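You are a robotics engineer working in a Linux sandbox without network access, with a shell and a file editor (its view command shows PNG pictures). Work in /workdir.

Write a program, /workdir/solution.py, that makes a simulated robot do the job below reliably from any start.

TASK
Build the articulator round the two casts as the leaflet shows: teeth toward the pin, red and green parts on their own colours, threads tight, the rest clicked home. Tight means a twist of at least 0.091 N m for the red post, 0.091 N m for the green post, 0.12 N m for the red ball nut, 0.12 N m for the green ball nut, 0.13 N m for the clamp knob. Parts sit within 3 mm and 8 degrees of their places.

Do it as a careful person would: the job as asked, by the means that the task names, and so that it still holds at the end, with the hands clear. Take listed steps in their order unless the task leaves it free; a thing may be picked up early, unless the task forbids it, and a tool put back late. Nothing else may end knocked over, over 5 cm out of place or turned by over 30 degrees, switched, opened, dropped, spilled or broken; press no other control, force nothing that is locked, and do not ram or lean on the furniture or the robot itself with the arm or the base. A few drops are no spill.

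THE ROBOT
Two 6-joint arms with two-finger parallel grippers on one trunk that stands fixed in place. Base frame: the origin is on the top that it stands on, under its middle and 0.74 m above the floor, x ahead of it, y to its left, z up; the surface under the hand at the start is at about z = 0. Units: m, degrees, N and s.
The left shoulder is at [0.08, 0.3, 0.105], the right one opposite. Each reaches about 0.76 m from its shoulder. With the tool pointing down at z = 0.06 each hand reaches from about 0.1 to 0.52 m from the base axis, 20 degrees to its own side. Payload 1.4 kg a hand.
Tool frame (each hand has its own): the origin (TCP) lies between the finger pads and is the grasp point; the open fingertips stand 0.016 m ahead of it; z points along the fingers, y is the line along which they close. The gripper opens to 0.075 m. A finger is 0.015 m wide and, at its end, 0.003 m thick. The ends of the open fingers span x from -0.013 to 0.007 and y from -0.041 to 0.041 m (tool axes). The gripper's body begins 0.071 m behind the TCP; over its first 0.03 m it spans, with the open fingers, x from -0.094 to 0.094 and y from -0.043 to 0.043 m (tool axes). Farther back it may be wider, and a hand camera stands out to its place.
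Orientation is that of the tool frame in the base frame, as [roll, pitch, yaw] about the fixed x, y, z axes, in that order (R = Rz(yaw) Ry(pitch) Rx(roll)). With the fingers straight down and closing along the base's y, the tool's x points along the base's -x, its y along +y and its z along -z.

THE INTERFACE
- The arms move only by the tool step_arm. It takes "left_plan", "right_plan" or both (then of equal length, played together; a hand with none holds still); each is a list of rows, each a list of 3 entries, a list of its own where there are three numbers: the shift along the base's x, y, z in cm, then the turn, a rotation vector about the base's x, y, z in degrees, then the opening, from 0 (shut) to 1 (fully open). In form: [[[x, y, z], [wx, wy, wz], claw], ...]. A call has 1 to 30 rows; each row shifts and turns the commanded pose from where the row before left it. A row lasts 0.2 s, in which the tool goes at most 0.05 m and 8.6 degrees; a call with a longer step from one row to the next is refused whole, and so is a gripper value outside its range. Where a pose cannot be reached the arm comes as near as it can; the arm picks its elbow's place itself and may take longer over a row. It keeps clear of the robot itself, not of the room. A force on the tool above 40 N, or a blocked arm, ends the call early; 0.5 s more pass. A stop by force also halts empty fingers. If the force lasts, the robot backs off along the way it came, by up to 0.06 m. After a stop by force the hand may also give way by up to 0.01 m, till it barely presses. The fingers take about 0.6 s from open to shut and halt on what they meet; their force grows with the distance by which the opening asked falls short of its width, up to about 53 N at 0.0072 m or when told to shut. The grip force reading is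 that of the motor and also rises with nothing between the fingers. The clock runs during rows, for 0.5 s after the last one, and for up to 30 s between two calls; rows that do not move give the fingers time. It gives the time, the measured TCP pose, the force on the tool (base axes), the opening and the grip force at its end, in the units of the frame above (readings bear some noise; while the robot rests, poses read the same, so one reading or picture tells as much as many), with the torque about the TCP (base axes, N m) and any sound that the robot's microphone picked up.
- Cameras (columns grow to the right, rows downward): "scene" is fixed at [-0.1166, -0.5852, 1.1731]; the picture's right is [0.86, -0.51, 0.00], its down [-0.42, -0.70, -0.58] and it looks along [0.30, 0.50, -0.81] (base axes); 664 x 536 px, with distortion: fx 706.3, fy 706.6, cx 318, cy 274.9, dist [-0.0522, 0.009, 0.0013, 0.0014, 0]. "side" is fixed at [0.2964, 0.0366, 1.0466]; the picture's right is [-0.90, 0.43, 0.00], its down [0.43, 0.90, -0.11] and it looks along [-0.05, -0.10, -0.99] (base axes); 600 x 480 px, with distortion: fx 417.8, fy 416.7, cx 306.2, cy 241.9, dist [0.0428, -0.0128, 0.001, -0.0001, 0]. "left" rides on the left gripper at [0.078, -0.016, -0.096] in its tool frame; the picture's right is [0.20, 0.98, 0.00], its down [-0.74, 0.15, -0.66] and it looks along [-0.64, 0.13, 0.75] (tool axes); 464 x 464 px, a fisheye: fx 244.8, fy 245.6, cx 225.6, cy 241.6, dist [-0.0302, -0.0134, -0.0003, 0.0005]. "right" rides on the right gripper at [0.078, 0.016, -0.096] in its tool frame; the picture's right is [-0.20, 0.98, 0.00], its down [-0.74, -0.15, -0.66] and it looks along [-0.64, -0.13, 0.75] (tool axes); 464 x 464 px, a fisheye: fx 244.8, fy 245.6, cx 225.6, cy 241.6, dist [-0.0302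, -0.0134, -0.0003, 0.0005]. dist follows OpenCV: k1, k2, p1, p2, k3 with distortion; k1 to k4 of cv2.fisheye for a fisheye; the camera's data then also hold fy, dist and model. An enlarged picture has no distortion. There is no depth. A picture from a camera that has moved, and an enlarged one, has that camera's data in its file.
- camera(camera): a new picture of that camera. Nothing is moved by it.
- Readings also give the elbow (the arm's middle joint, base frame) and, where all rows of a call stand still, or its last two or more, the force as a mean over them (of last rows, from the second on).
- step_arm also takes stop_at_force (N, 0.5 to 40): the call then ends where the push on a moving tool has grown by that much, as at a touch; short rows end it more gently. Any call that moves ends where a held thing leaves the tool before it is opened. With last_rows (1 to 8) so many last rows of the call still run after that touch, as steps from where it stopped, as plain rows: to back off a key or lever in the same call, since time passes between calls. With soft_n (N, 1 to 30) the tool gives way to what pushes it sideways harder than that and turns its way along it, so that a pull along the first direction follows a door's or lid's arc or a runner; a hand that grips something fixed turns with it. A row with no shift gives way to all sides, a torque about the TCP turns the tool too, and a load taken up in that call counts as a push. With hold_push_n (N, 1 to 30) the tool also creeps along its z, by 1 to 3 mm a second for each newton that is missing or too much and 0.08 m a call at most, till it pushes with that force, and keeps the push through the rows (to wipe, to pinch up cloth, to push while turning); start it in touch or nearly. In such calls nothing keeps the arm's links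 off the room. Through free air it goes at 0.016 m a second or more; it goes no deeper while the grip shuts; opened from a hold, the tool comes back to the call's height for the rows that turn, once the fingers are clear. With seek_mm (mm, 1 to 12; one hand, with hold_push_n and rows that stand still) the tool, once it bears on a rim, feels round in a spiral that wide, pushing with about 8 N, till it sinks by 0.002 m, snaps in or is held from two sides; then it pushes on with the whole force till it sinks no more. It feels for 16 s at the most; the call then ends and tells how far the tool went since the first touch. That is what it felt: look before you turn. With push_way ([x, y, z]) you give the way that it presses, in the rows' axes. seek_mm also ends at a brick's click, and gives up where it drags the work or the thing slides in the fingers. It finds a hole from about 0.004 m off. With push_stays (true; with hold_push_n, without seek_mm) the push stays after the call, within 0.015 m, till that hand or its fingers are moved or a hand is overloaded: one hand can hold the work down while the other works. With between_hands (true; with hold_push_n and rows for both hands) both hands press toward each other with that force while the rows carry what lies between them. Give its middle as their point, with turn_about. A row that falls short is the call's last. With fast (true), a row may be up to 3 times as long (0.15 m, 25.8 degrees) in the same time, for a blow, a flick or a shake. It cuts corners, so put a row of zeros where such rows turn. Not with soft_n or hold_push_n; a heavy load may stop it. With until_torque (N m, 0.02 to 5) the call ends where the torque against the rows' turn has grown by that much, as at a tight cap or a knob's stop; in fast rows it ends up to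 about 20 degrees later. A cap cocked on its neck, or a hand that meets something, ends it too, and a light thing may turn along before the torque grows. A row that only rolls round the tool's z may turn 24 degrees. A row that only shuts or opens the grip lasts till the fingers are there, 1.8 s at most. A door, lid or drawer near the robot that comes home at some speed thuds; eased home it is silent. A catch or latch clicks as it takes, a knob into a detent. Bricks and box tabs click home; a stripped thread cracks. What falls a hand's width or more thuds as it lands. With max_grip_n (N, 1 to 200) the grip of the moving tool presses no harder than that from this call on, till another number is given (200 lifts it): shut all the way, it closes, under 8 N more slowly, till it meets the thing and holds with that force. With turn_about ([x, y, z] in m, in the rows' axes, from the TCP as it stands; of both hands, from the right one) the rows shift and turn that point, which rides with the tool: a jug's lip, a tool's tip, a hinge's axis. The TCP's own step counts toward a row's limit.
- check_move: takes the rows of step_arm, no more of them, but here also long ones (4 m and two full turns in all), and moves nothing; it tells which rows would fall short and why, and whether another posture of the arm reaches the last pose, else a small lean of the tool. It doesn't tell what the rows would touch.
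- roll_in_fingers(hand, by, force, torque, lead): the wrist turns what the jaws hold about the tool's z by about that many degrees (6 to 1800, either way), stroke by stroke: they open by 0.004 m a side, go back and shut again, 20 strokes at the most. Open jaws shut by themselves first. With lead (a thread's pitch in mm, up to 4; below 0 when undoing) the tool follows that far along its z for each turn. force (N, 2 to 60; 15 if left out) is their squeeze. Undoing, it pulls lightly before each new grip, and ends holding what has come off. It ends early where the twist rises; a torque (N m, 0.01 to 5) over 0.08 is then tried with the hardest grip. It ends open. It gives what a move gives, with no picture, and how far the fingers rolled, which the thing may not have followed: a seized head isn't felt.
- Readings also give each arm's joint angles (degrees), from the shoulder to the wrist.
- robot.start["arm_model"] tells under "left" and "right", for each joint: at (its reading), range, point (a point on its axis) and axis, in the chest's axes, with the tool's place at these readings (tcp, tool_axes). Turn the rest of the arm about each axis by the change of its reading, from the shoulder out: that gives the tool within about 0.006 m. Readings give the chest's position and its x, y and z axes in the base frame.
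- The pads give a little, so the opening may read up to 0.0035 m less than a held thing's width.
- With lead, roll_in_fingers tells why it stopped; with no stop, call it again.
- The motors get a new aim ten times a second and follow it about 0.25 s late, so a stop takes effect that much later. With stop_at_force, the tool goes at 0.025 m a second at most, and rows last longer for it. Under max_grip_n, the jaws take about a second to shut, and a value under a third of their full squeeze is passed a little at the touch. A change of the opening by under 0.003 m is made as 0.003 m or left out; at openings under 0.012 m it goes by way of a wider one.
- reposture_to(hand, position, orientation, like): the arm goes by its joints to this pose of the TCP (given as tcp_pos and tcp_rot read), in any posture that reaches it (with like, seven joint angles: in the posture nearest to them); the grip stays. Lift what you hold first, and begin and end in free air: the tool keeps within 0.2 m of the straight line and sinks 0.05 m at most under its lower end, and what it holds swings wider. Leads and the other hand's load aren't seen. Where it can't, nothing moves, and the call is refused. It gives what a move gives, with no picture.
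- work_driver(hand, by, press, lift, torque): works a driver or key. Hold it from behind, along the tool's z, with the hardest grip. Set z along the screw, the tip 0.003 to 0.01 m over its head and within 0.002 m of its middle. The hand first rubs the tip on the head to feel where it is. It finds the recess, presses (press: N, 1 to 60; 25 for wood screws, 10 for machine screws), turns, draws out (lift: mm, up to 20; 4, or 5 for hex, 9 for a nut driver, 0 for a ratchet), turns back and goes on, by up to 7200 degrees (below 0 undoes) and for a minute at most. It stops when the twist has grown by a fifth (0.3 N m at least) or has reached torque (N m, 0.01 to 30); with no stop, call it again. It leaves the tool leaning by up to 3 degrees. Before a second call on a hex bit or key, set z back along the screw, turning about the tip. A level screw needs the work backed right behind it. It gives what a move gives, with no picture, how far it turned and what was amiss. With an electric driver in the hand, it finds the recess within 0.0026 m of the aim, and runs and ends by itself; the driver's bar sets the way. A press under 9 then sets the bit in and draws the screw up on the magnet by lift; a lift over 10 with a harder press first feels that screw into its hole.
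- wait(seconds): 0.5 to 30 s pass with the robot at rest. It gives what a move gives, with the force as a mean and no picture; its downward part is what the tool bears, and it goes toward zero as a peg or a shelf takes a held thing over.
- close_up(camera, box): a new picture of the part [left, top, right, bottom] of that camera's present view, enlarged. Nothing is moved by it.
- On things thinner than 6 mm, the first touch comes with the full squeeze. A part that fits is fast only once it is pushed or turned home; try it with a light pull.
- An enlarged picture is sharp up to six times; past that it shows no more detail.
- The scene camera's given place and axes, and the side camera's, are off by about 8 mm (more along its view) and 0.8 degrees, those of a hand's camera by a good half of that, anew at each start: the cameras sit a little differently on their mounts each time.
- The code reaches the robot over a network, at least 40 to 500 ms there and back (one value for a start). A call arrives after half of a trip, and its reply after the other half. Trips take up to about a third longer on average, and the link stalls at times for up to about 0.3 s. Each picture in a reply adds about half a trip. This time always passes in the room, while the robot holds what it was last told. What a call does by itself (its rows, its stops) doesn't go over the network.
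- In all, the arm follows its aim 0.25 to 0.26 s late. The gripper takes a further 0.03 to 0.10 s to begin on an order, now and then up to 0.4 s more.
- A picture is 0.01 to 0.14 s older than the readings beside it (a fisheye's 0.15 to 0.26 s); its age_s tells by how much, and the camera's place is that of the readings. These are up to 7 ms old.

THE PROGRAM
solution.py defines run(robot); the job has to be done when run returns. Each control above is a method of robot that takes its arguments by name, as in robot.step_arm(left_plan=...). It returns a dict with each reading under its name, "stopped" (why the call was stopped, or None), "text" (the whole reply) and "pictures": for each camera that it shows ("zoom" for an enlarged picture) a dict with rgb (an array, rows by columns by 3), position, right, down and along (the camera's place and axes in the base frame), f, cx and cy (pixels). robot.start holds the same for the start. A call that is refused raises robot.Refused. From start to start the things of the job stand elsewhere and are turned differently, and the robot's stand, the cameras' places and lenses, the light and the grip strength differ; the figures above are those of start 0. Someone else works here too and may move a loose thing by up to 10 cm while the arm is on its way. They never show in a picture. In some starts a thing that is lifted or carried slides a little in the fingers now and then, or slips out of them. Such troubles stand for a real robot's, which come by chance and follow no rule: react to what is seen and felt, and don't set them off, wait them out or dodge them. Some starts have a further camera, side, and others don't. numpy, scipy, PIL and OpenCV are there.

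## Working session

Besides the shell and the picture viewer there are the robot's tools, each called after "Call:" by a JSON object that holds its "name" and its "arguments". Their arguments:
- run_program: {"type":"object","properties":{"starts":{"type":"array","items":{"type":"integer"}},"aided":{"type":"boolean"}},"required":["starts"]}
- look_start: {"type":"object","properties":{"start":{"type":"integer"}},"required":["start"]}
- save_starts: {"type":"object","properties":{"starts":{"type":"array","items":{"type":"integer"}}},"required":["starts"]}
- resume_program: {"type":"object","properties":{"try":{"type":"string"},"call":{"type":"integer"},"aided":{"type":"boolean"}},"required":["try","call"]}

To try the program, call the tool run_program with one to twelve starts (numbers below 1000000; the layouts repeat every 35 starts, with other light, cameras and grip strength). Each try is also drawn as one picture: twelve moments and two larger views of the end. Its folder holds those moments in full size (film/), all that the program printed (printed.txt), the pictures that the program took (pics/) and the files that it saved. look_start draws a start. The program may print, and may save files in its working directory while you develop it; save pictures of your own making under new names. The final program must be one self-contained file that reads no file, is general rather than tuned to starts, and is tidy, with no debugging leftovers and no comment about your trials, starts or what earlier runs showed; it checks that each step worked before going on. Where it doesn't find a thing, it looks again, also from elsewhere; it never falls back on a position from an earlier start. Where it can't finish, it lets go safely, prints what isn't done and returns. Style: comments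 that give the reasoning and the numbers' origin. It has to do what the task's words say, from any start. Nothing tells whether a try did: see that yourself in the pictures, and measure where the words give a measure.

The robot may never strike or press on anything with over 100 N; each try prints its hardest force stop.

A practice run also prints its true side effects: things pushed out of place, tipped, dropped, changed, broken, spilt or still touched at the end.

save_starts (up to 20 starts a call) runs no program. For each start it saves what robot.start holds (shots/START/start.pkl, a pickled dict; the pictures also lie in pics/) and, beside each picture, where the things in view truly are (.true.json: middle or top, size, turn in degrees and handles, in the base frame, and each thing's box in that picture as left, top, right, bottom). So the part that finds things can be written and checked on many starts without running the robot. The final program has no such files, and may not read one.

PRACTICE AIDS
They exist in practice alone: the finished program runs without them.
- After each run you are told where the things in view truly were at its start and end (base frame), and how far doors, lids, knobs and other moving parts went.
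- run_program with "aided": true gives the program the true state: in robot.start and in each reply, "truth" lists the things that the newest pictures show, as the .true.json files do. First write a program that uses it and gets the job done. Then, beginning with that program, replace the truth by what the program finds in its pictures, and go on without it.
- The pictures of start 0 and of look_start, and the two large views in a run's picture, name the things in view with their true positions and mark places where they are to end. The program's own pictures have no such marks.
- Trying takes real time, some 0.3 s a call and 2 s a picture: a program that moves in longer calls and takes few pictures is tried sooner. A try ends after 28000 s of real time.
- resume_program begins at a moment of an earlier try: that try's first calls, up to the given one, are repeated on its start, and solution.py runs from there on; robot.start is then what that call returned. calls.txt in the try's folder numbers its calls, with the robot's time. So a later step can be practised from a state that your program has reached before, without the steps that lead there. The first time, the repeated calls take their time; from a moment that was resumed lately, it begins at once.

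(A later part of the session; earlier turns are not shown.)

```bash
cd /workdir; cat src/30_shape.py src/32_parts.py
```

```text
# ======================================================================================
# Shapes: edges to look for in pictures, and convex pieces that hide things and collide.
# ======================================================================================

# Colour classes. NONE stands for whatever lies behind a part, ANY for a surface of no fixed look.
NONE, ANY, BLUE, RED, GREEN, ORANGE, YELLOW, WOOD, BLACK, WHITE, STEEL = range(11)
# Hue, its half width (degrees) and the least saturation of the painted classes, from close-ups.
PAINTS = {BLUE: (213, 24, 0.17), RED: (358, 16, 0.30), GREEN: (138, 32, 0.25),
          ORANGE: (19, 11, 0.33), YELLOW: (46, 12, 0.28), WOOD: (30, 14, 0.17)}
EDGE_STEP = 1.0                                         # mm between two samples of an edge


def mirrored(half):
    """A whole outline, anticlockwise, from its right half listed front to back."""
    return list(half) + [(-x, y) for x, y in reversed(half)]


def octagon(half_x, half_y, cut):
    return mirrored([(half_x - cut, -half_y), (half_x, cut - half_y), (half_x, half_y - cut),
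                     (half_x - cut, half_y)])


def circle(radius, count):
    angles = np.arange(count) * 2 * math.pi / count
    return radius * np.c_[np.cos(angles), np.sin(angles)]


def at_height(outline, z):
    return np.c_[np.asarray(outline, float), np.full(len(outline), z)]


class Shape:
    """Built in millimetres by the methods below, then turned to metres by finish()."""

    def __init__(self):
        self.points, self.tangents = [], []
        self.cones, self.balls = [], []                 # their outlines depend on the viewpoint
        self.corners, self.colours = [], []             # one entry for each convex piece

    def piece(self, corners, colour):
        self.corners.append(np.asarray(corners, float))
        self.colours.append(colour)

    def edge(self, a, b):
        length = np.linalg.norm(b - a)
        count = max(1, round(length / EDGE_STEP))
        self.points.append(a + np.outer((np.arange(count) + 0.5) / count, b - a))
        self.tangents.append(np.tile((b - a) / length, (count, 1)))

    def loop(self, corners):
        for a, b in zip(corners, np.roll(corners, -1, 0)):
            self.edge(a, b)

    def ring(self, radius, z, at=(0, 0)):
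        around = circle(1, max(12, round(2 * math.pi * radius / EDGE_STEP)))
        self.points.append(at_height(around * radius + at, z))
        self.tangents.append(at_height(around[:, ::-1] * (-1, 1), 0))

    def slab(self, outline, low, high, colour, convex=None, top=None):
        """An upright prism. convex lists corner numbers that cut a hollow outline into convex
        pieces; top is the outline of the upper face where the walls lean."""
        under, over = at_height(outline, low), at_height(outline if top is None else top, high)
        self.loop(under)
        self.loop(over)
        for a, b in zip(under, over):
            self.edge(a, b)
        for numbers in convex or [list(range(len(outline)))]:
            self.piece(np.r_[under[numbers], over[numbers]], colour)

    def lathe(self, profile, colour, at=(0, 0)):
        """A convex solid of revolution through the (radius, z) points of profile."""
        for radius, z in profile:
            self.ring(radius, z, at)
        self.cones += [(*at, *a, *b) for a, b in zip(profile, profile[1:])]
        sides = 20 if max(radius for radius, _ in profile) > 5 else 10
        self.piece(np.vstack([at_height(circle(radius, sides) + at, z) for radius, z in profile]), colour)

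    def peg(self, radius, low, high, at=(0, 0), colour=STEEL, chamfer=1.0):
        self.lathe([(radius, low), (radius, high - chamfer), (radius - chamfer, high)], colour, at)

    def ball(self, radius, z, colour):
        self.balls.append((0, 0, z, radius))
        self.piece(np.vstack([at_height(circle(radius * math.cos(a), 12), z + radius * math.sin(a))
                              for a in np.radians([-75, -45, -15, 15, 45, 75])]), colour)

    def spot(self, radius, z, at=(0, 0), colour=ANY):
        """A painted disc or the mouth of a hole in a level face."""
        self.ring(radius, z, at)
        self.piece(np.vstack([at_height(circle(radius, 12) + at, z + d) for d in (-0.05, 0.05)]), colour)

    def include(self, other, shift):
        """Adds a finished shape, shifted by so many metres."""
        x, y, z = shift
        self.points.append((other.points + shift) / MM)
        self.tangents.append(other.tangents)
        self.cones += list((other.cones + (x, y, 0, z, 0, z)) / MM)
        self.balls += list((other.balls + (x, y, z, 0)) / MM)
        for corners, colour in zip(other.corners, other.colours):
            self.piece((corners + shift) / MM, colour)

    def finish(self):
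        self.points = np.vstack(self.points) * MM
        self.tangents = np.vstack(self.tangents)
        self.cones = np.reshape(self.cones, (-1, 6)) * MM
        self.balls = np.reshape(self.balls, (-1, 4)) * MM
        self.corners = [corners * MM for corners in self.corners]
        self.colours = np.array(self.colours)
        planes = []
        for corners in self.corners:
            faces = ConvexHull(corners).equations
            planes.append(faces[np.unique(faces.round(5) + 0.0, axis=0, return_index=True)[1]])
        self.planes = np.vstack(planes).astype(np.float32)
        self.first_plane = np.cumsum([0] + [len(p) for p in planes[:-1]])
        everything = np.vstack(self.corners)
        self.hull = everything[ConvexHull(everything).vertices]
        self.low, self.high = everything.min(0), everything.max(0)
        self.middle = (self.low + self.high) / 2
        self.radius = np.linalg.norm(self.hull - self.middle, axis=1).max()
        edges = self.outline(X)[0]
        edges = edges[np.unique((edges / (8 * MM)).round(), axis=0, return_index=True)[1]]
        self.spheres = np.c_[edges, np.full(len(edges), 2 * MM)]   # stand for it while it is carried
        return self

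    def middle_of(self, colour):
        corners = np.vstack([corners for corners, own in zip(self.corners, self.colours) if own == colour])
        return (corners.min(0) + corners.max(0)) / 2

    def outline(self, eye):
        """Points and directions of all edges, with the limbs of round pieces as seen from eye."""
        points, tangents = [self.points], [self.tangents]
        for x, y, r0, z0, r1, z1 in self.cones:
            slope = (r1 - r0) / (z1 - z0)
            cosine = (r0 + slope * (eye[2] - z0)) / max(math.hypot(eye[0] - x, eye[1] - y), 1e-9)
            count = round(abs(z1 - z0) / (EDGE_STEP * MM))
            if abs(cosine) < 1 and count > 1:
                for sign in (-1, 1):
                    angle = math.atan2(eye[1] - y, eye[0] - x) + sign * math.acos(cosine)
                    c, s = math.cos(angle), math.sin(angle)
                    a, b = np.array([[x + r0 * c, y + r0 * s, z0], [x + r1 * c, y + r1 * s, z1]])
                    points.append(a + np.outer((np.arange(count) + 0.5) / count, b - a))
                    tangents.append(np.tile(unit(b - a), (count, 1)))
        for *centre, radius in self.balls:
            sight = eye - centre
            sine = radius / np.linalg.norm(sight)
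            axes, around = swing(Z, unit(sight)), circle(1, 36)
            points.append(centre + radius * at_height(around * math.sqrt(1 - sine ** 2), sine) @ axes.T)
            tangents.append(at_height(around[:, ::-1] * (-1, 1), 0) @ axes.T)
        return np.vstack(points), np.vstack(tangents)

    def cast(self, eye, rays):
        """For each ray eye + t * ray, the t at which it first meets the shape (or inf), and the piece."""
        closing = self.planes[:, :3] @ rays.T.astype(np.float32)
        closing[closing == 0] = 1e-12
        t = -(self.planes[:, :3] @ eye + self.planes[:, 3]).astype(np.float32)[:, None] / closing
        enter = np.maximum.reduceat(np.where(closing < 0, t, -np.inf), self.first_plane)
        leave = np.minimum.reduceat(np.where(closing > 0, t, np.inf), self.first_plane)
        enter[(enter >= leave) | (enter < 0)] = np.inf
        return enter.min(0), enter.argmin(0)

    def distance(self, points):
        """Signed distance of points from the shape; it errs on the near side beyond corners."""
        heights = self.planes[:, :3] @ points.T.astype(np.float32) + self.planes[:, 3:]
        return np.maximum.reduceat(heights, self.first_plane).min(0)


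# The parts, measured in enlarged pictures by fitting these very shapes to their edges. Each has z up as
# it sits in the articulator, its origin in its lowest face, x toward green and y toward the hinge.

T_SHAPE = [[0, 1, 2, 7, 8, 9], [2, 3, 4, 5, 6, 7]]      # the two convex pieces of a frame's outline
CAST_OUTLINE = mirrored([(10, -27), (23.3, -17.3), (29.7, -3.3), (29.7, 21), (23.2, 27)])


def lower_frame():
    s = Shape()
    s.slab(mirrored([(16, -80), (36, -30), (36, 28), (64, 40), (64, 70)]), 3.4, 15.5, BLUE, convex=T_SHAPE)
    for x, colour in ((-1, RED), (1, GREEN)):
        s.spot(11.5, 15.5, (50 * x, 56), colour)
        s.peg(3, 15.5, 27, (50 * x, 56))
        s.peg(2.5, 15.5, 23, (21 * x, 0))
    s.peg(4, 15.5, 21.7, (0, -64), chamfer=1.5)
    return s.finish()


def post(colour):
    s = Shape()
    s.lathe([(8, 0), (8, 61.4), (7.4, 62)], colour)
    s.peg(3, 62, 79)
    s.spot(3.3, 0)
    return s.finish()


def cross_bar():
    s = Shape()
    s.slab(octagon(62, 9.9, 4.9), 0, 7.8, STEEL)
    for x in (-50, 50):
        s.spot(3.5, 7.8, (x, 0))
    return s.finish()


def ball_nut(colour):
    s = Shape()
    s.lathe([(8.8, 0), (8.8, 11), (7.9, 12)], colour)
    s.ball(6, 18.4, STEEL)
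    s.spot(3.1, 0)
    return s.finish()


def black_plate():
    s = Shape()
    s.slab(octagon(29, 25, 8), 0, 7.9, BLACK)
    s.slab(octagon(10, 14, 2.8), 7.9, 13, BLACK, top=octagon(8.8, 12.8, 2.8))
    for x in (-21, 21):
        s.spot(3.1, 7.9, (x, 0))
    return s.finish()


def pin_table():
    s = Shape()
    s.lathe([(14, 1.8), (14, 9.3), (13.4, 9.9)], WHITE)
    s.piece(np.vstack([at_height(circle(11, 12), z) for z in (0, 1.8)]), ANY)
    s.spot(4.5, 0)
    return s.finish()


def horseshoe(s, colour, foot, shoulder, crown):
    """Gum and teeth. Only the foot of the gum is a crisp edge."""
    gum = ([(0, -25), (13.5, -21.5), (23, -11), (28.7, 5), (28.7, 23)],
           [(0, -5.5), (3, -5.5), (6, -5.5), (13, 7), (17, 24.5)])
    teeth = ([(0, -20), (11, -17), (19, -8), (24, 4), (25, 16)], [(0, -16), (8, -13), (14, -6), (18, 5), (19, 17)])
    for side in (-1, 1):
        for k in range(4):
            s.piece(np.vstack([at_height(np.multiply(line[k:k + 2], (side, 1)), z)
                               for lines, z in ((gum, foot), (gum, shoulder), (teeth, crown)) for line in lines]), colour)
    return at_height(mirrored(gum[0] + gum[1][::-1])[:-1], foot)


def lower_cast():
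    s = Shape()
    s.slab(CAST_OUTLINE, 0, 10.5, WHITE)
    s.loop(np.delete(horseshoe(s, YELLOW, 10.5, 19, 32.5), 9, 0))
    return s.finish()


def upper_cast():
    s = Shape()
    s.slab(CAST_OUTLINE, 22.8, 36.7, WHITE)
    s.slab(octagon(9.8, 14.2, 2.5), 36.7, 42, WHITE, top=octagon(8.8, 13.1, 2.5))
    horseshoe(s, BLUE, 22.8, 13, 0)
    return s.finish()


def orange_plate():
    s = Shape()
    s.slab(octagon(29, 25, 7.9), 0, 7.9, ORANGE)
    s.peg(3, 7.9, 30)
    s.peg(2.5, 7.9, 15, (0, -17))
    return s.finish()


def upper_frame():
    s = Shape()
    s.slab(mirrored([(11, -75), (20, -26), (20, 28), (64, 42), (64, 70)]), 0, 12.9, BLUE, convex=T_SHAPE)
    for x in (-50, 50):
        s.peg(4, 12.9, 18.8, (x, 56), chamfer=1.5)
    s.peg(2.5, 12.9, 19.8, (0, 46))
    for radius, y in ((3.5, 0), (3, -17), (4.4, -64)):
        s.spot(radius, 12.9, (0, y))
    return s.finish()


def guide_pin():
    s = Shape()
    s.lathe([(1, 0), (3, 4), (3, 89.2)], STEEL)
    s.lathe([(6.9, 89.2), (6.9, 103)], YELLOW)
    return s.finish()


def clamp_knob():
    s = Shape()
    s.lathe([(12.8, 0.8), (12.8, 12.3), (11.5, 14)], BLACK)
    s.spot(3.1, 0)
    return s.finish()


def support_pin():
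    s = Shape()
    s.lathe([(6, 0), (6, 32)], STEEL)
    s.lathe([(6.5, 32), (6.5, 37.2), (3.9, 40.2)], BLACK)
    s.spot(3.3, 0)
    return s.finish()


def joint_cap():
    s = Shape()
    s.lathe([(11, 0), (11, 8.2), (8.5, 10.8)], YELLOW)
    s.spot(4.6, 0)
    return s.finish()


def rack():
    """The loose board that the posts and the guide pin stand in; the red post is at its origin."""
    s = Shape()
    s.slab(np.add(octagon(101.8, 44, 4), (84.3, -24.4)), 0, 10, WOOD)
    s.slab(np.add(octagon(11, 11, 3), (168, 0)), 10, 40.5, WOOD)
    s.lathe([(2.2, 10), (2.2, 18)], WOOD, (126, 0))
    return s.finish()


def finger(way):
    """In tool axes, with its gripping face at y = 0 and its back toward way times y."""
    s = Shape()
    sections = [np.array([[FINGER_FRONT, inner, z], [FINGER_FRONT, outer, z], [heel, outer, z], [heel, inner, z]])
                * (1, way, 1) for z, inner, outer, heel in FINGER_SECTIONS]
    s.loop(sections[0])
    for a, b in zip(sections, sections[1:]):
        s.piece(np.r_[a, b], BLACK)
        for k in (0, 1) if b is sections[-1] else (0, 1, 3):
            s.edge(a[k], b[k])
    return s.finish()
```

```bash
cd /workdir; cat src/36_belief.py src/38_kit.py src/44_camera.py
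```

```text
# ======================================================================================
# What is believed about the arms, the cameras and the parts: one extended Kalman filter. The
# readings are off by degrees, so every picture of a part also calibrates the arm that took it.
# A twist is (speed at the base origin, turn), so that a point p moves by speed + turn x p.
# ======================================================================================

def skew(v):
    return np.array([[0, -v[2], v[1]], [v[2], 0, -v[0]], [-v[1], v[0], 0]])


def twist_from_step(T):
    """Turns a step of pose T, as nudged() takes it, into a twist."""
    matrix = np.eye(6)
    matrix[:3, 3:] = skew(T[:3, 3])
    return matrix


class Node:
    """A pose within its parent's."""

    def __init__(self, value, parent=None):
        self.value, self.parent = value, parent

    @property
    def T(self):
        return self.value if self.parent is None else self.parent.T @ self.value

    def changed(self, value, step):
        return nudged(value, step)

    def twists(self):
        """The twist that each of its own unknowns gives it."""
        outer = np.eye(3) if self.parent is None else self.parent.T[:3, :3]
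        return twist_from_step(self.T) @ np.kron(np.eye(2), outer)


class Body(Node):
    def __init__(self, shape, value, parent=None):
        super().__init__(value, parent)
        self.shape = shape


class Wrist(Node):
    """The true tool pose of an arm. Its unknowns are six joint offsets, six amounts of play, and
    how far joints 2 to 4 sag under the arm's weight (radians per N m)."""

    # The offsets are the task's "2 to 6 degrees"; play and sag were measured against a fixed part.
    PLAY = np.array([0.16, 0.1, 0.12, 0.1, 0.1, 0.16]) * DEG
    SPREAD = np.r_[np.array([1.2, 1.2, 1.5, 2.0, 1.5, 3.0]) * DEG, PLAY, np.array([0.1, 0.25, 0.4]) * DEG]
    USUAL_TORQUES = (7.0, 4.7, 0.0)                     # over the middle of the bench

    def __init__(self, side, reading):
        super().__init__(np.r_[np.zeros(12), np.array([0.05, 0.3, 0.3]) * DEG])
        self.side, self.reading = side, reading
        self.cache = None, None, None

    def error(self, reading):
        """True joint angles less the read ones."""
        error = self.value[:6] + self.value[6:12]
        error[1:4] += self.value[12:] * (weight_torques(reading) - self.USUAL_TORQUES)
        return error

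    @property
    def q(self):
        return self.reading + self.error(self.reading)

    @property
    def T(self):
        if self.cache[0] is not self.value or self.cache[1] is not self.reading:
            self.cache = self.value, self.reading, forward(self.side, self.q)
        return self.cache[2]

    def changed(self, value, step):
        return value + step

    def twists(self):
        joints = twist_from_step(self.T) @ jacobian(self.side, self.q)
        return np.c_[joints, joints, joints[:, 1:4] * (weight_torques(self.reading) - self.USUAL_TORQUES)]


class Belief:
    """Evidence is first proposed, which moves the nodes, and then either accepted or rejected."""

    def __init__(self):
        self.slots, self.covariance = {}, np.zeros((0, 0))
        self.before = self.step = self.after = None

    def add(self, node, spread):
        """Takes a node in, or forgets all that was known of it; spread are standard deviations."""
        if node not in self.slots:
            count = len(self.covariance)
            self.slots[node] = slice(count, count + len(spread))
            self.covariance = np.pad(self.covariance, (0, len(spread)))
        self.covariance[self.slots[node]] = self.covariance[:, self.slots[node]] = 0
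        self.loosen(node, spread)

    def loosen(self, node, spread):
        spread = np.asarray(spread, float)
        self.covariance[self.slots[node], self.slots[node]] += np.diag(spread ** 2) if spread.ndim == 1 else spread

    def twists(self, node):
        """The twist that each unknown gives a node."""
        matrix = np.zeros((6, len(self.covariance)))
        while node is not None:
            if node in self.slots:
                matrix[:, self.slots[node]] = node.twists()
            node = node.parent
        return matrix

    def doubt(self, node, against=None, point=None):
        """Covariance of the shift (at point) and turn of a node as seen from another."""
        rows = np.linalg.inv(twist_from_step(node.T if point is None else pose(point))) @ (
            self.twists(node) - self.twists(against))
        return rows @ self.covariance @ rows.T

    def hand_over(self, node, parent):
        """Gives a node another parent, leaving it where it is."""
        relative, T = self.twists(node) - self.twists(parent), node.T
        node.parent, node.value = parent, T if parent is None else inv(parent.T) @ T
        change = np.eye(len(self.covariance))
        change[self.slots[node]] = np.linalg.solve(node.twists(), relative)
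        self.covariance = change @ self.covariance @ change.T

    def move_arm(self, wrist, reading):
        """A joint that has turned by a degree or so has taken up its play anew."""
        kept = np.exp(-np.abs(reading - wrist.reading) / (1.0 * DEG) - 0.03)
        scale = np.ones(len(self.covariance))
        scale[self.slots[wrist]][6:12] = kept
        self.covariance *= np.outer(scale, scale)
        drift = 0.15 * DEG * np.sqrt(np.abs(reading - wrist.reading))   # for all that this model leaves out
        self.loosen(wrist, np.r_[drift, wrist.PLAY * np.sqrt(1 - kept ** 2), np.zeros(3)])
        wrist.value, wrist.reading = wrist.value * scale[self.slots[wrist]], reading

    def propose(self, evidence):
        """One Gauss-Newton step. Each item of evidence holds the rows that make a measured quantity
        of the unknowns, its information matrix, and that matrix times what the quantity lacks."""
        count = len(self.covariance)
        if self.before is None:
            self.before, self.step = {node: node.value for node in self.slots}, np.zeros(count)
        information, pull = np.zeros((count, count)), np.zeros(count)
        for rows, weight, lack in evidence:
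            information += rows.T @ weight @ rows
            pull += rows.T @ lack
        used = np.flatnonzero(information.any(0))
        information, reach = information[np.ix_(used, used)], self.covariance[:, used]
        gain = reach @ np.linalg.inv(np.eye(len(used)) + information @ reach[used])
        self.step = gain @ (pull[used] + information @ self.step[used])
        self.after = gain @ information, reach
        for node, slot in self.slots.items():
            if self.step[slot].any() or node.value is not self.before[node]:
                node.value = node.changed(self.before[node], self.step[slot])

    def surprise(self):
        """By how many standard deviations the proposal moves the unknown that it moves most."""
        return np.abs(self.step / np.sqrt(np.diag(self.covariance) + 1e-14)).max()

    def accept(self):
        covariance = self.covariance - self.after[0] @ self.after[1].T
        self.covariance, self.before = (covariance + covariance.T) / 2, None

    def reject(self):
        for node, value in (self.before or {}).items():
            node.value = value
        self.before = None

    def state(self, node, point, direction, lack, spread, against=None):
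        """Accepts as known that a point of a node lies farther along a direction by lack."""
        row = np.r_[direction, np.cross(point, direction)] @ (self.twists(node) - self.twists(against))
        self.propose([(row[None], np.array([[spread ** -2.0]]), np.array([lack * spread ** -2.0]))])
        self.accept()



# ======================================================================================
# The kit: where each part belongs, how it may lie about, and where it can be held.
# ======================================================================================

ROUND = 24                                              # a round part is tried in so many spins


def leaning(degrees):
    """Which way is up, in the axes of a part that has fallen over by an angle about its x."""
    return rot(X * degrees * DEG) @ Z


Grips = namedtuple("Grips", "pose width price")


def grips_at(sites, is_round):
    """The tool poses, in a part's axes, that hold it at the sites: from every side round the line of
    closing and to several depths. Deep holds at the first site are the cheapest."""
    grips = []
    for number, (point, line, width, (least, most)) in enumerate(sites):
        for angle, flip in itertools.product(np.arange(-180, 180, 7.5), (0,) if is_round else (0, 180)):
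            axes = swing(Y, line) @ rot(Y * angle * DEG) @ TOOL_DOWN @ rot(Z * flip * DEG)
            for depth in np.linspace(least, most, 1 + min(5, round((most - least) / 1.3))):
                grips.append((pose(np.multiply(point, MM) + axes @ (Z * depth * MM - TIP), axes), width * MM,
                              0.3 * number + math.exp((least - depth) / 3)))
    return Grips(*map(np.array, zip(*grips))) if grips else None


class Part(Body):
    """Lengths are given in millimetres.

    seat: its place in the lower frame, and the part that carries it.
    spins: how many turns about z leave it the same.
    rests: which way may be up when it lies about, the usual ways first; rare ones follow after None.
    grips: the point between the pads, the line of closing, the width, and the range of how far the
        fingertips may pass that point.
    travel: how far it goes down from first meeting a peg to its seat; thread: how much of that is screwed.
    layings: the ways, besides the first of rests, that it may be set down for a new grip.
    loose: it neither screws nor clicks, but is held by later parts.
    """

    def __init__(self, name, shape, colour, seat, on=None, spins=1, rests=(0,), grips=(), travel=0, thread=0,
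                 layings=(), loose=False):
        super().__init__(shape, pose(0.27 * X))         # till it is seen, the search for it begins mid-bench
        self.name, self.colour, self.on, self.spins, self.loose = name, colour, on, spins, loose
        self.seat, self.stages, self.thread = pose(np.multiply(seat, MM)), np.ravel(travel) * MM, thread * MM
        self.travel = self.stages[0]
        self.usual = list(rests).index(None) if None in rests else len(rests)
        self.rests = [leaning(rest) if np.isscalar(rest) else rest for rest in rests if rest is not None]
        self.layings = [(self.rests[0], 0.0)] + [(leaning(angle), 1.0) for angle in layings]
        self.grips = grips_at(grips, spins == ROUND)
        self.small = shape.radius < 0.025 or spins == ROUND   # such a one often lies on top of another
        self.score, self.home, self.clicked = 0.0, False, False
        self.penalty = 0.0                              # added to the price of holds that have failed
        self.duds = []                                  # where it seemed to be, but was not from close by

    def resting(self, up, yaws):
        """Its poses with that way up and its middle over the origin, one for each of the yaws."""
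        rotation = swing(up, Z) if up[2] > -0.999 else rot(X * math.pi)
        place = -rotation @ self.shape.middle
        place[2] = -(self.shape.hull @ up).min()
        return pose(rotation=rot(np.outer(yaws, Z))) @ pose(place, rotation)


def kit():
    """The parts in the order of the leaflet."""
    disc = (0, 38, None, 180, 90, 142)
    frame = Part("lower frame", lower_frame(), BLUE, (0, 0, 0))
    posts = [Part(name + " post", post(colour), colour, (x, 56, 16), frame, ROUND, (0, None, 90),
                  [((0, 0, 50), Y, 16, (4, 17))], travel=11, thread=4, layings=(90,))
             for name, colour, x in (("red", RED, -50), ("green", GREEN, 50))]
    bar = Part("cross bar", cross_bar(), STEEL, (0, 56, 78), frame, 2, (0, None, 90),
               [((x, 0, 3.9), Y, 19.8, (0, 3)) for x in (0, -25, 25)], travel=17, loose=True)
    nuts = [Part(name + " ball nut", ball_nut(colour), colour, (x, 56, 86), on, ROUND, (90, 108, 0),
                 [((0, 0, 6.5), Y, 17.7, (1.5, 8))], travel=9, thread=6)
            for name, colour, x, on in (("red", RED, -50, posts[0]), ("green", GREEN, 50, posts[1]))]
    plate_grips = [((0, 0, 4), X, 58, (0, 12)), ((0, 0, 4), Y, 50, (0, 12))]
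    black = Part("black plate", black_plate(), BLACK, (0, 0, 16), frame, 2, (0, None, 180, 90), plate_grips,
                 travel=7, loose=True)
    table = Part("pin table", pin_table(), WHITE, (0, -64, 16), frame, ROUND, disc,
                 [((0, 0, 5.5), Y, 28, (1.5, 8))], travel=6, layings=(90, 97))
    lower = Part("lower cast", lower_cast(), YELLOW, (0, 0, 24), black, 1, (0, None, 180, -90),
                 [((0, 5, 5.2), X, 59.4, (1.5, 12)), ((0, 0, 5.2), Y, 54, (1.5, 12))], travel=5, loose=True)
    upper = Part("upper cast", upper_cast(), WHITE, (0, 0, 56.5), lower, 1, (0, None, 180, -90),
                 [((0, 5, 30), X, 59.4, (3, 12)), ((0, 0, 30), Y, 54, (3, 12))], travel=5)
    orange = Part("orange plate", orange_plate(), ORANGE, (0, 0, 93.5), upper, 1, (0, None, 139, -139, 90),
                  plate_grips, travel=5)
    top = Part("upper frame", upper_frame(), BLUE, (0, 0, 101.5), orange, 1, (0, None, 180, -90),
               [((0, 15, 6.5), X, 40, (1.5, 12))], travel=(22, 9))
    pin = Part("guide pin", guide_pin(), YELLOW, (0, -64, 26), top, ROUND, (0, None, -87),
               [((0, 0, 96), Y, 13.8, (3, 8))], travel=(89, 60, 30))
    knob = Part("clamp knob", clamp_knob(), BLACK, (0, 0, 114.5), orange, ROUND, disc,
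                [((0, 0, 6.5), Y, 25.6, (1.5, 8))], travel=9, thread=4, layings=(90, 97))
    support = Part("support pin", support_pin(), BLACK, (0, 46, 114.5), top, ROUND, (90, None, 0),
                   [((0, 0, 22), Y, 12, (1.5, 12))], travel=7)
    caps = [Part("joint cap", joint_cap(), YELLOW, (x, 56, 114.5), top, ROUND, (0, 38, 180, None, 90, 142),
                 [((0, 0, 4.5), Y, 22, (0, 8))], travel=6, layings=(90, 97)) for x in (-50, 50)]
    return [frame, *posts, bar, *nuts, black, table, lower, upper, orange, top, pin, knob, support, *caps]


def picture_pose(picture):
    u, _, v = np.linalg.svd(np.c_[picture["right"], picture["down"], picture["along"]])
    return pose(picture["position"], u @ v)


class Camera(Node):
    """Takes enlarged pictures, which have no distortion, of given places. Its own pose is what a single
    picture is off by from the mount: the readings' noise, and the arm's creep since they were taken."""

    JITTER = np.repeat([0.5 * MM, 0.1 * DEG], 3)

    def __init__(self, robot, belief, name, wrist=None):
        picture = robot.start["pictures"][name]
        T = picture_pose(picture)
        self.mount = Node(T if wrist is None else inv(forward(name, wrist.reading)) @ T, wrist)
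        super().__init__(np.eye(4), self.mount)
        self.robot, self.belief, self.name, self.wrist, self.lens = robot, belief, name, wrist, picture
        # The task puts a fixed camera 8 mm and 0.8 degrees off, and a hand's by a good half of that.
        belief.add(self.mount, np.repeat([8 * MM, 0.8 * DEG], 3) * (1.0 if wrist is None else 0.6))
        self.size = np.array(picture["rgb"].shape[1::-1])
        self.neutral = neutral_colour(picture["rgb"])

    def pixels(self, flat):
        """Where the whole picture shows the directions (x, y, 1), to a pixel or two."""
        lens, radius = self.lens, np.maximum(np.linalg.norm(flat, axis=-1, keepdims=True), 1e-9)
        bent = np.arctan(radius) if lens.get("model") == "fisheye" else radius
        k1, k2 = lens.get("dist", (0, 0))[:2]
        return (lens["cx"], lens["cy"]) + lens["f"] * flat / radius * bent * (1 + k1 * bent ** 2 + k2 * bent ** 4)

    def sees(self, points, border=8):
        local = apply(inv(self.T), points)
        pixels = self.pixels(local[..., :2] / np.maximum(local[..., 2:], 1e-3))
        return (local[..., 2] > 0.02) & ((pixels > border) & (pixels < self.size - border)).all(-1)

    def look(self, points, margin=0.0):
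        """An enlarged picture of those of the points that are in view, or None."""
        self.value = np.eye(4)
        self.belief.add(self, self.JITTER)
        points = np.reshape(points, (-1, 3))
        local = apply(inv(self.T), points[self.sees(points, 0)])
        if not len(local):
            return None
        flat, room = local[:, :2] / local[:, 2:], margin / local[:, 2:]
        low, high = (flat - room).min(0), (flat + room).max(0)
        half = self.size * max(((high - low) / self.size).max(), 1 / (6 * self.lens["f"])) / 2
        # The picture is the rectangle round the box's straightened corners, so the box is the one
        # that fits inside the corners of the rectangle that is wanted.
        corners = self.pixels((low + high) / 2 + half * np.array([[[-1, -1], [1, -1]], [[-1, 1], [1, 1]]]))
        box = np.r_[np.maximum([corners[:, 0, 0].max(), corners[0, :, 1].max()], 0),
                    np.minimum([corners[:, 1, 0].min(), corners[1, :, 1].min()], self.size - 1)].round()
        if (box[2:] - box[:2]).min() < 12:
            return None
        picture = self.robot.close_up(camera=self.name, box=box.astype(int).tolist())["pictures"]["zoom"]
        # Flutes and threads, which the shapes leave out, would show at more than 4 pixels to the millimetre.
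        share = min(1.0, 4 / MM * local[:, 2].mean() / picture["f"])
        rgb = cv2.resize(picture["rgb"].astype(np.float32), None, fx=share, fy=share, interpolation=cv2.INTER_AREA)
        return View(rgb, picture["f"] * share, np.add((picture["cx"], picture["cy"]), 0.5) * share - 0.5, self, self.neutral)
```

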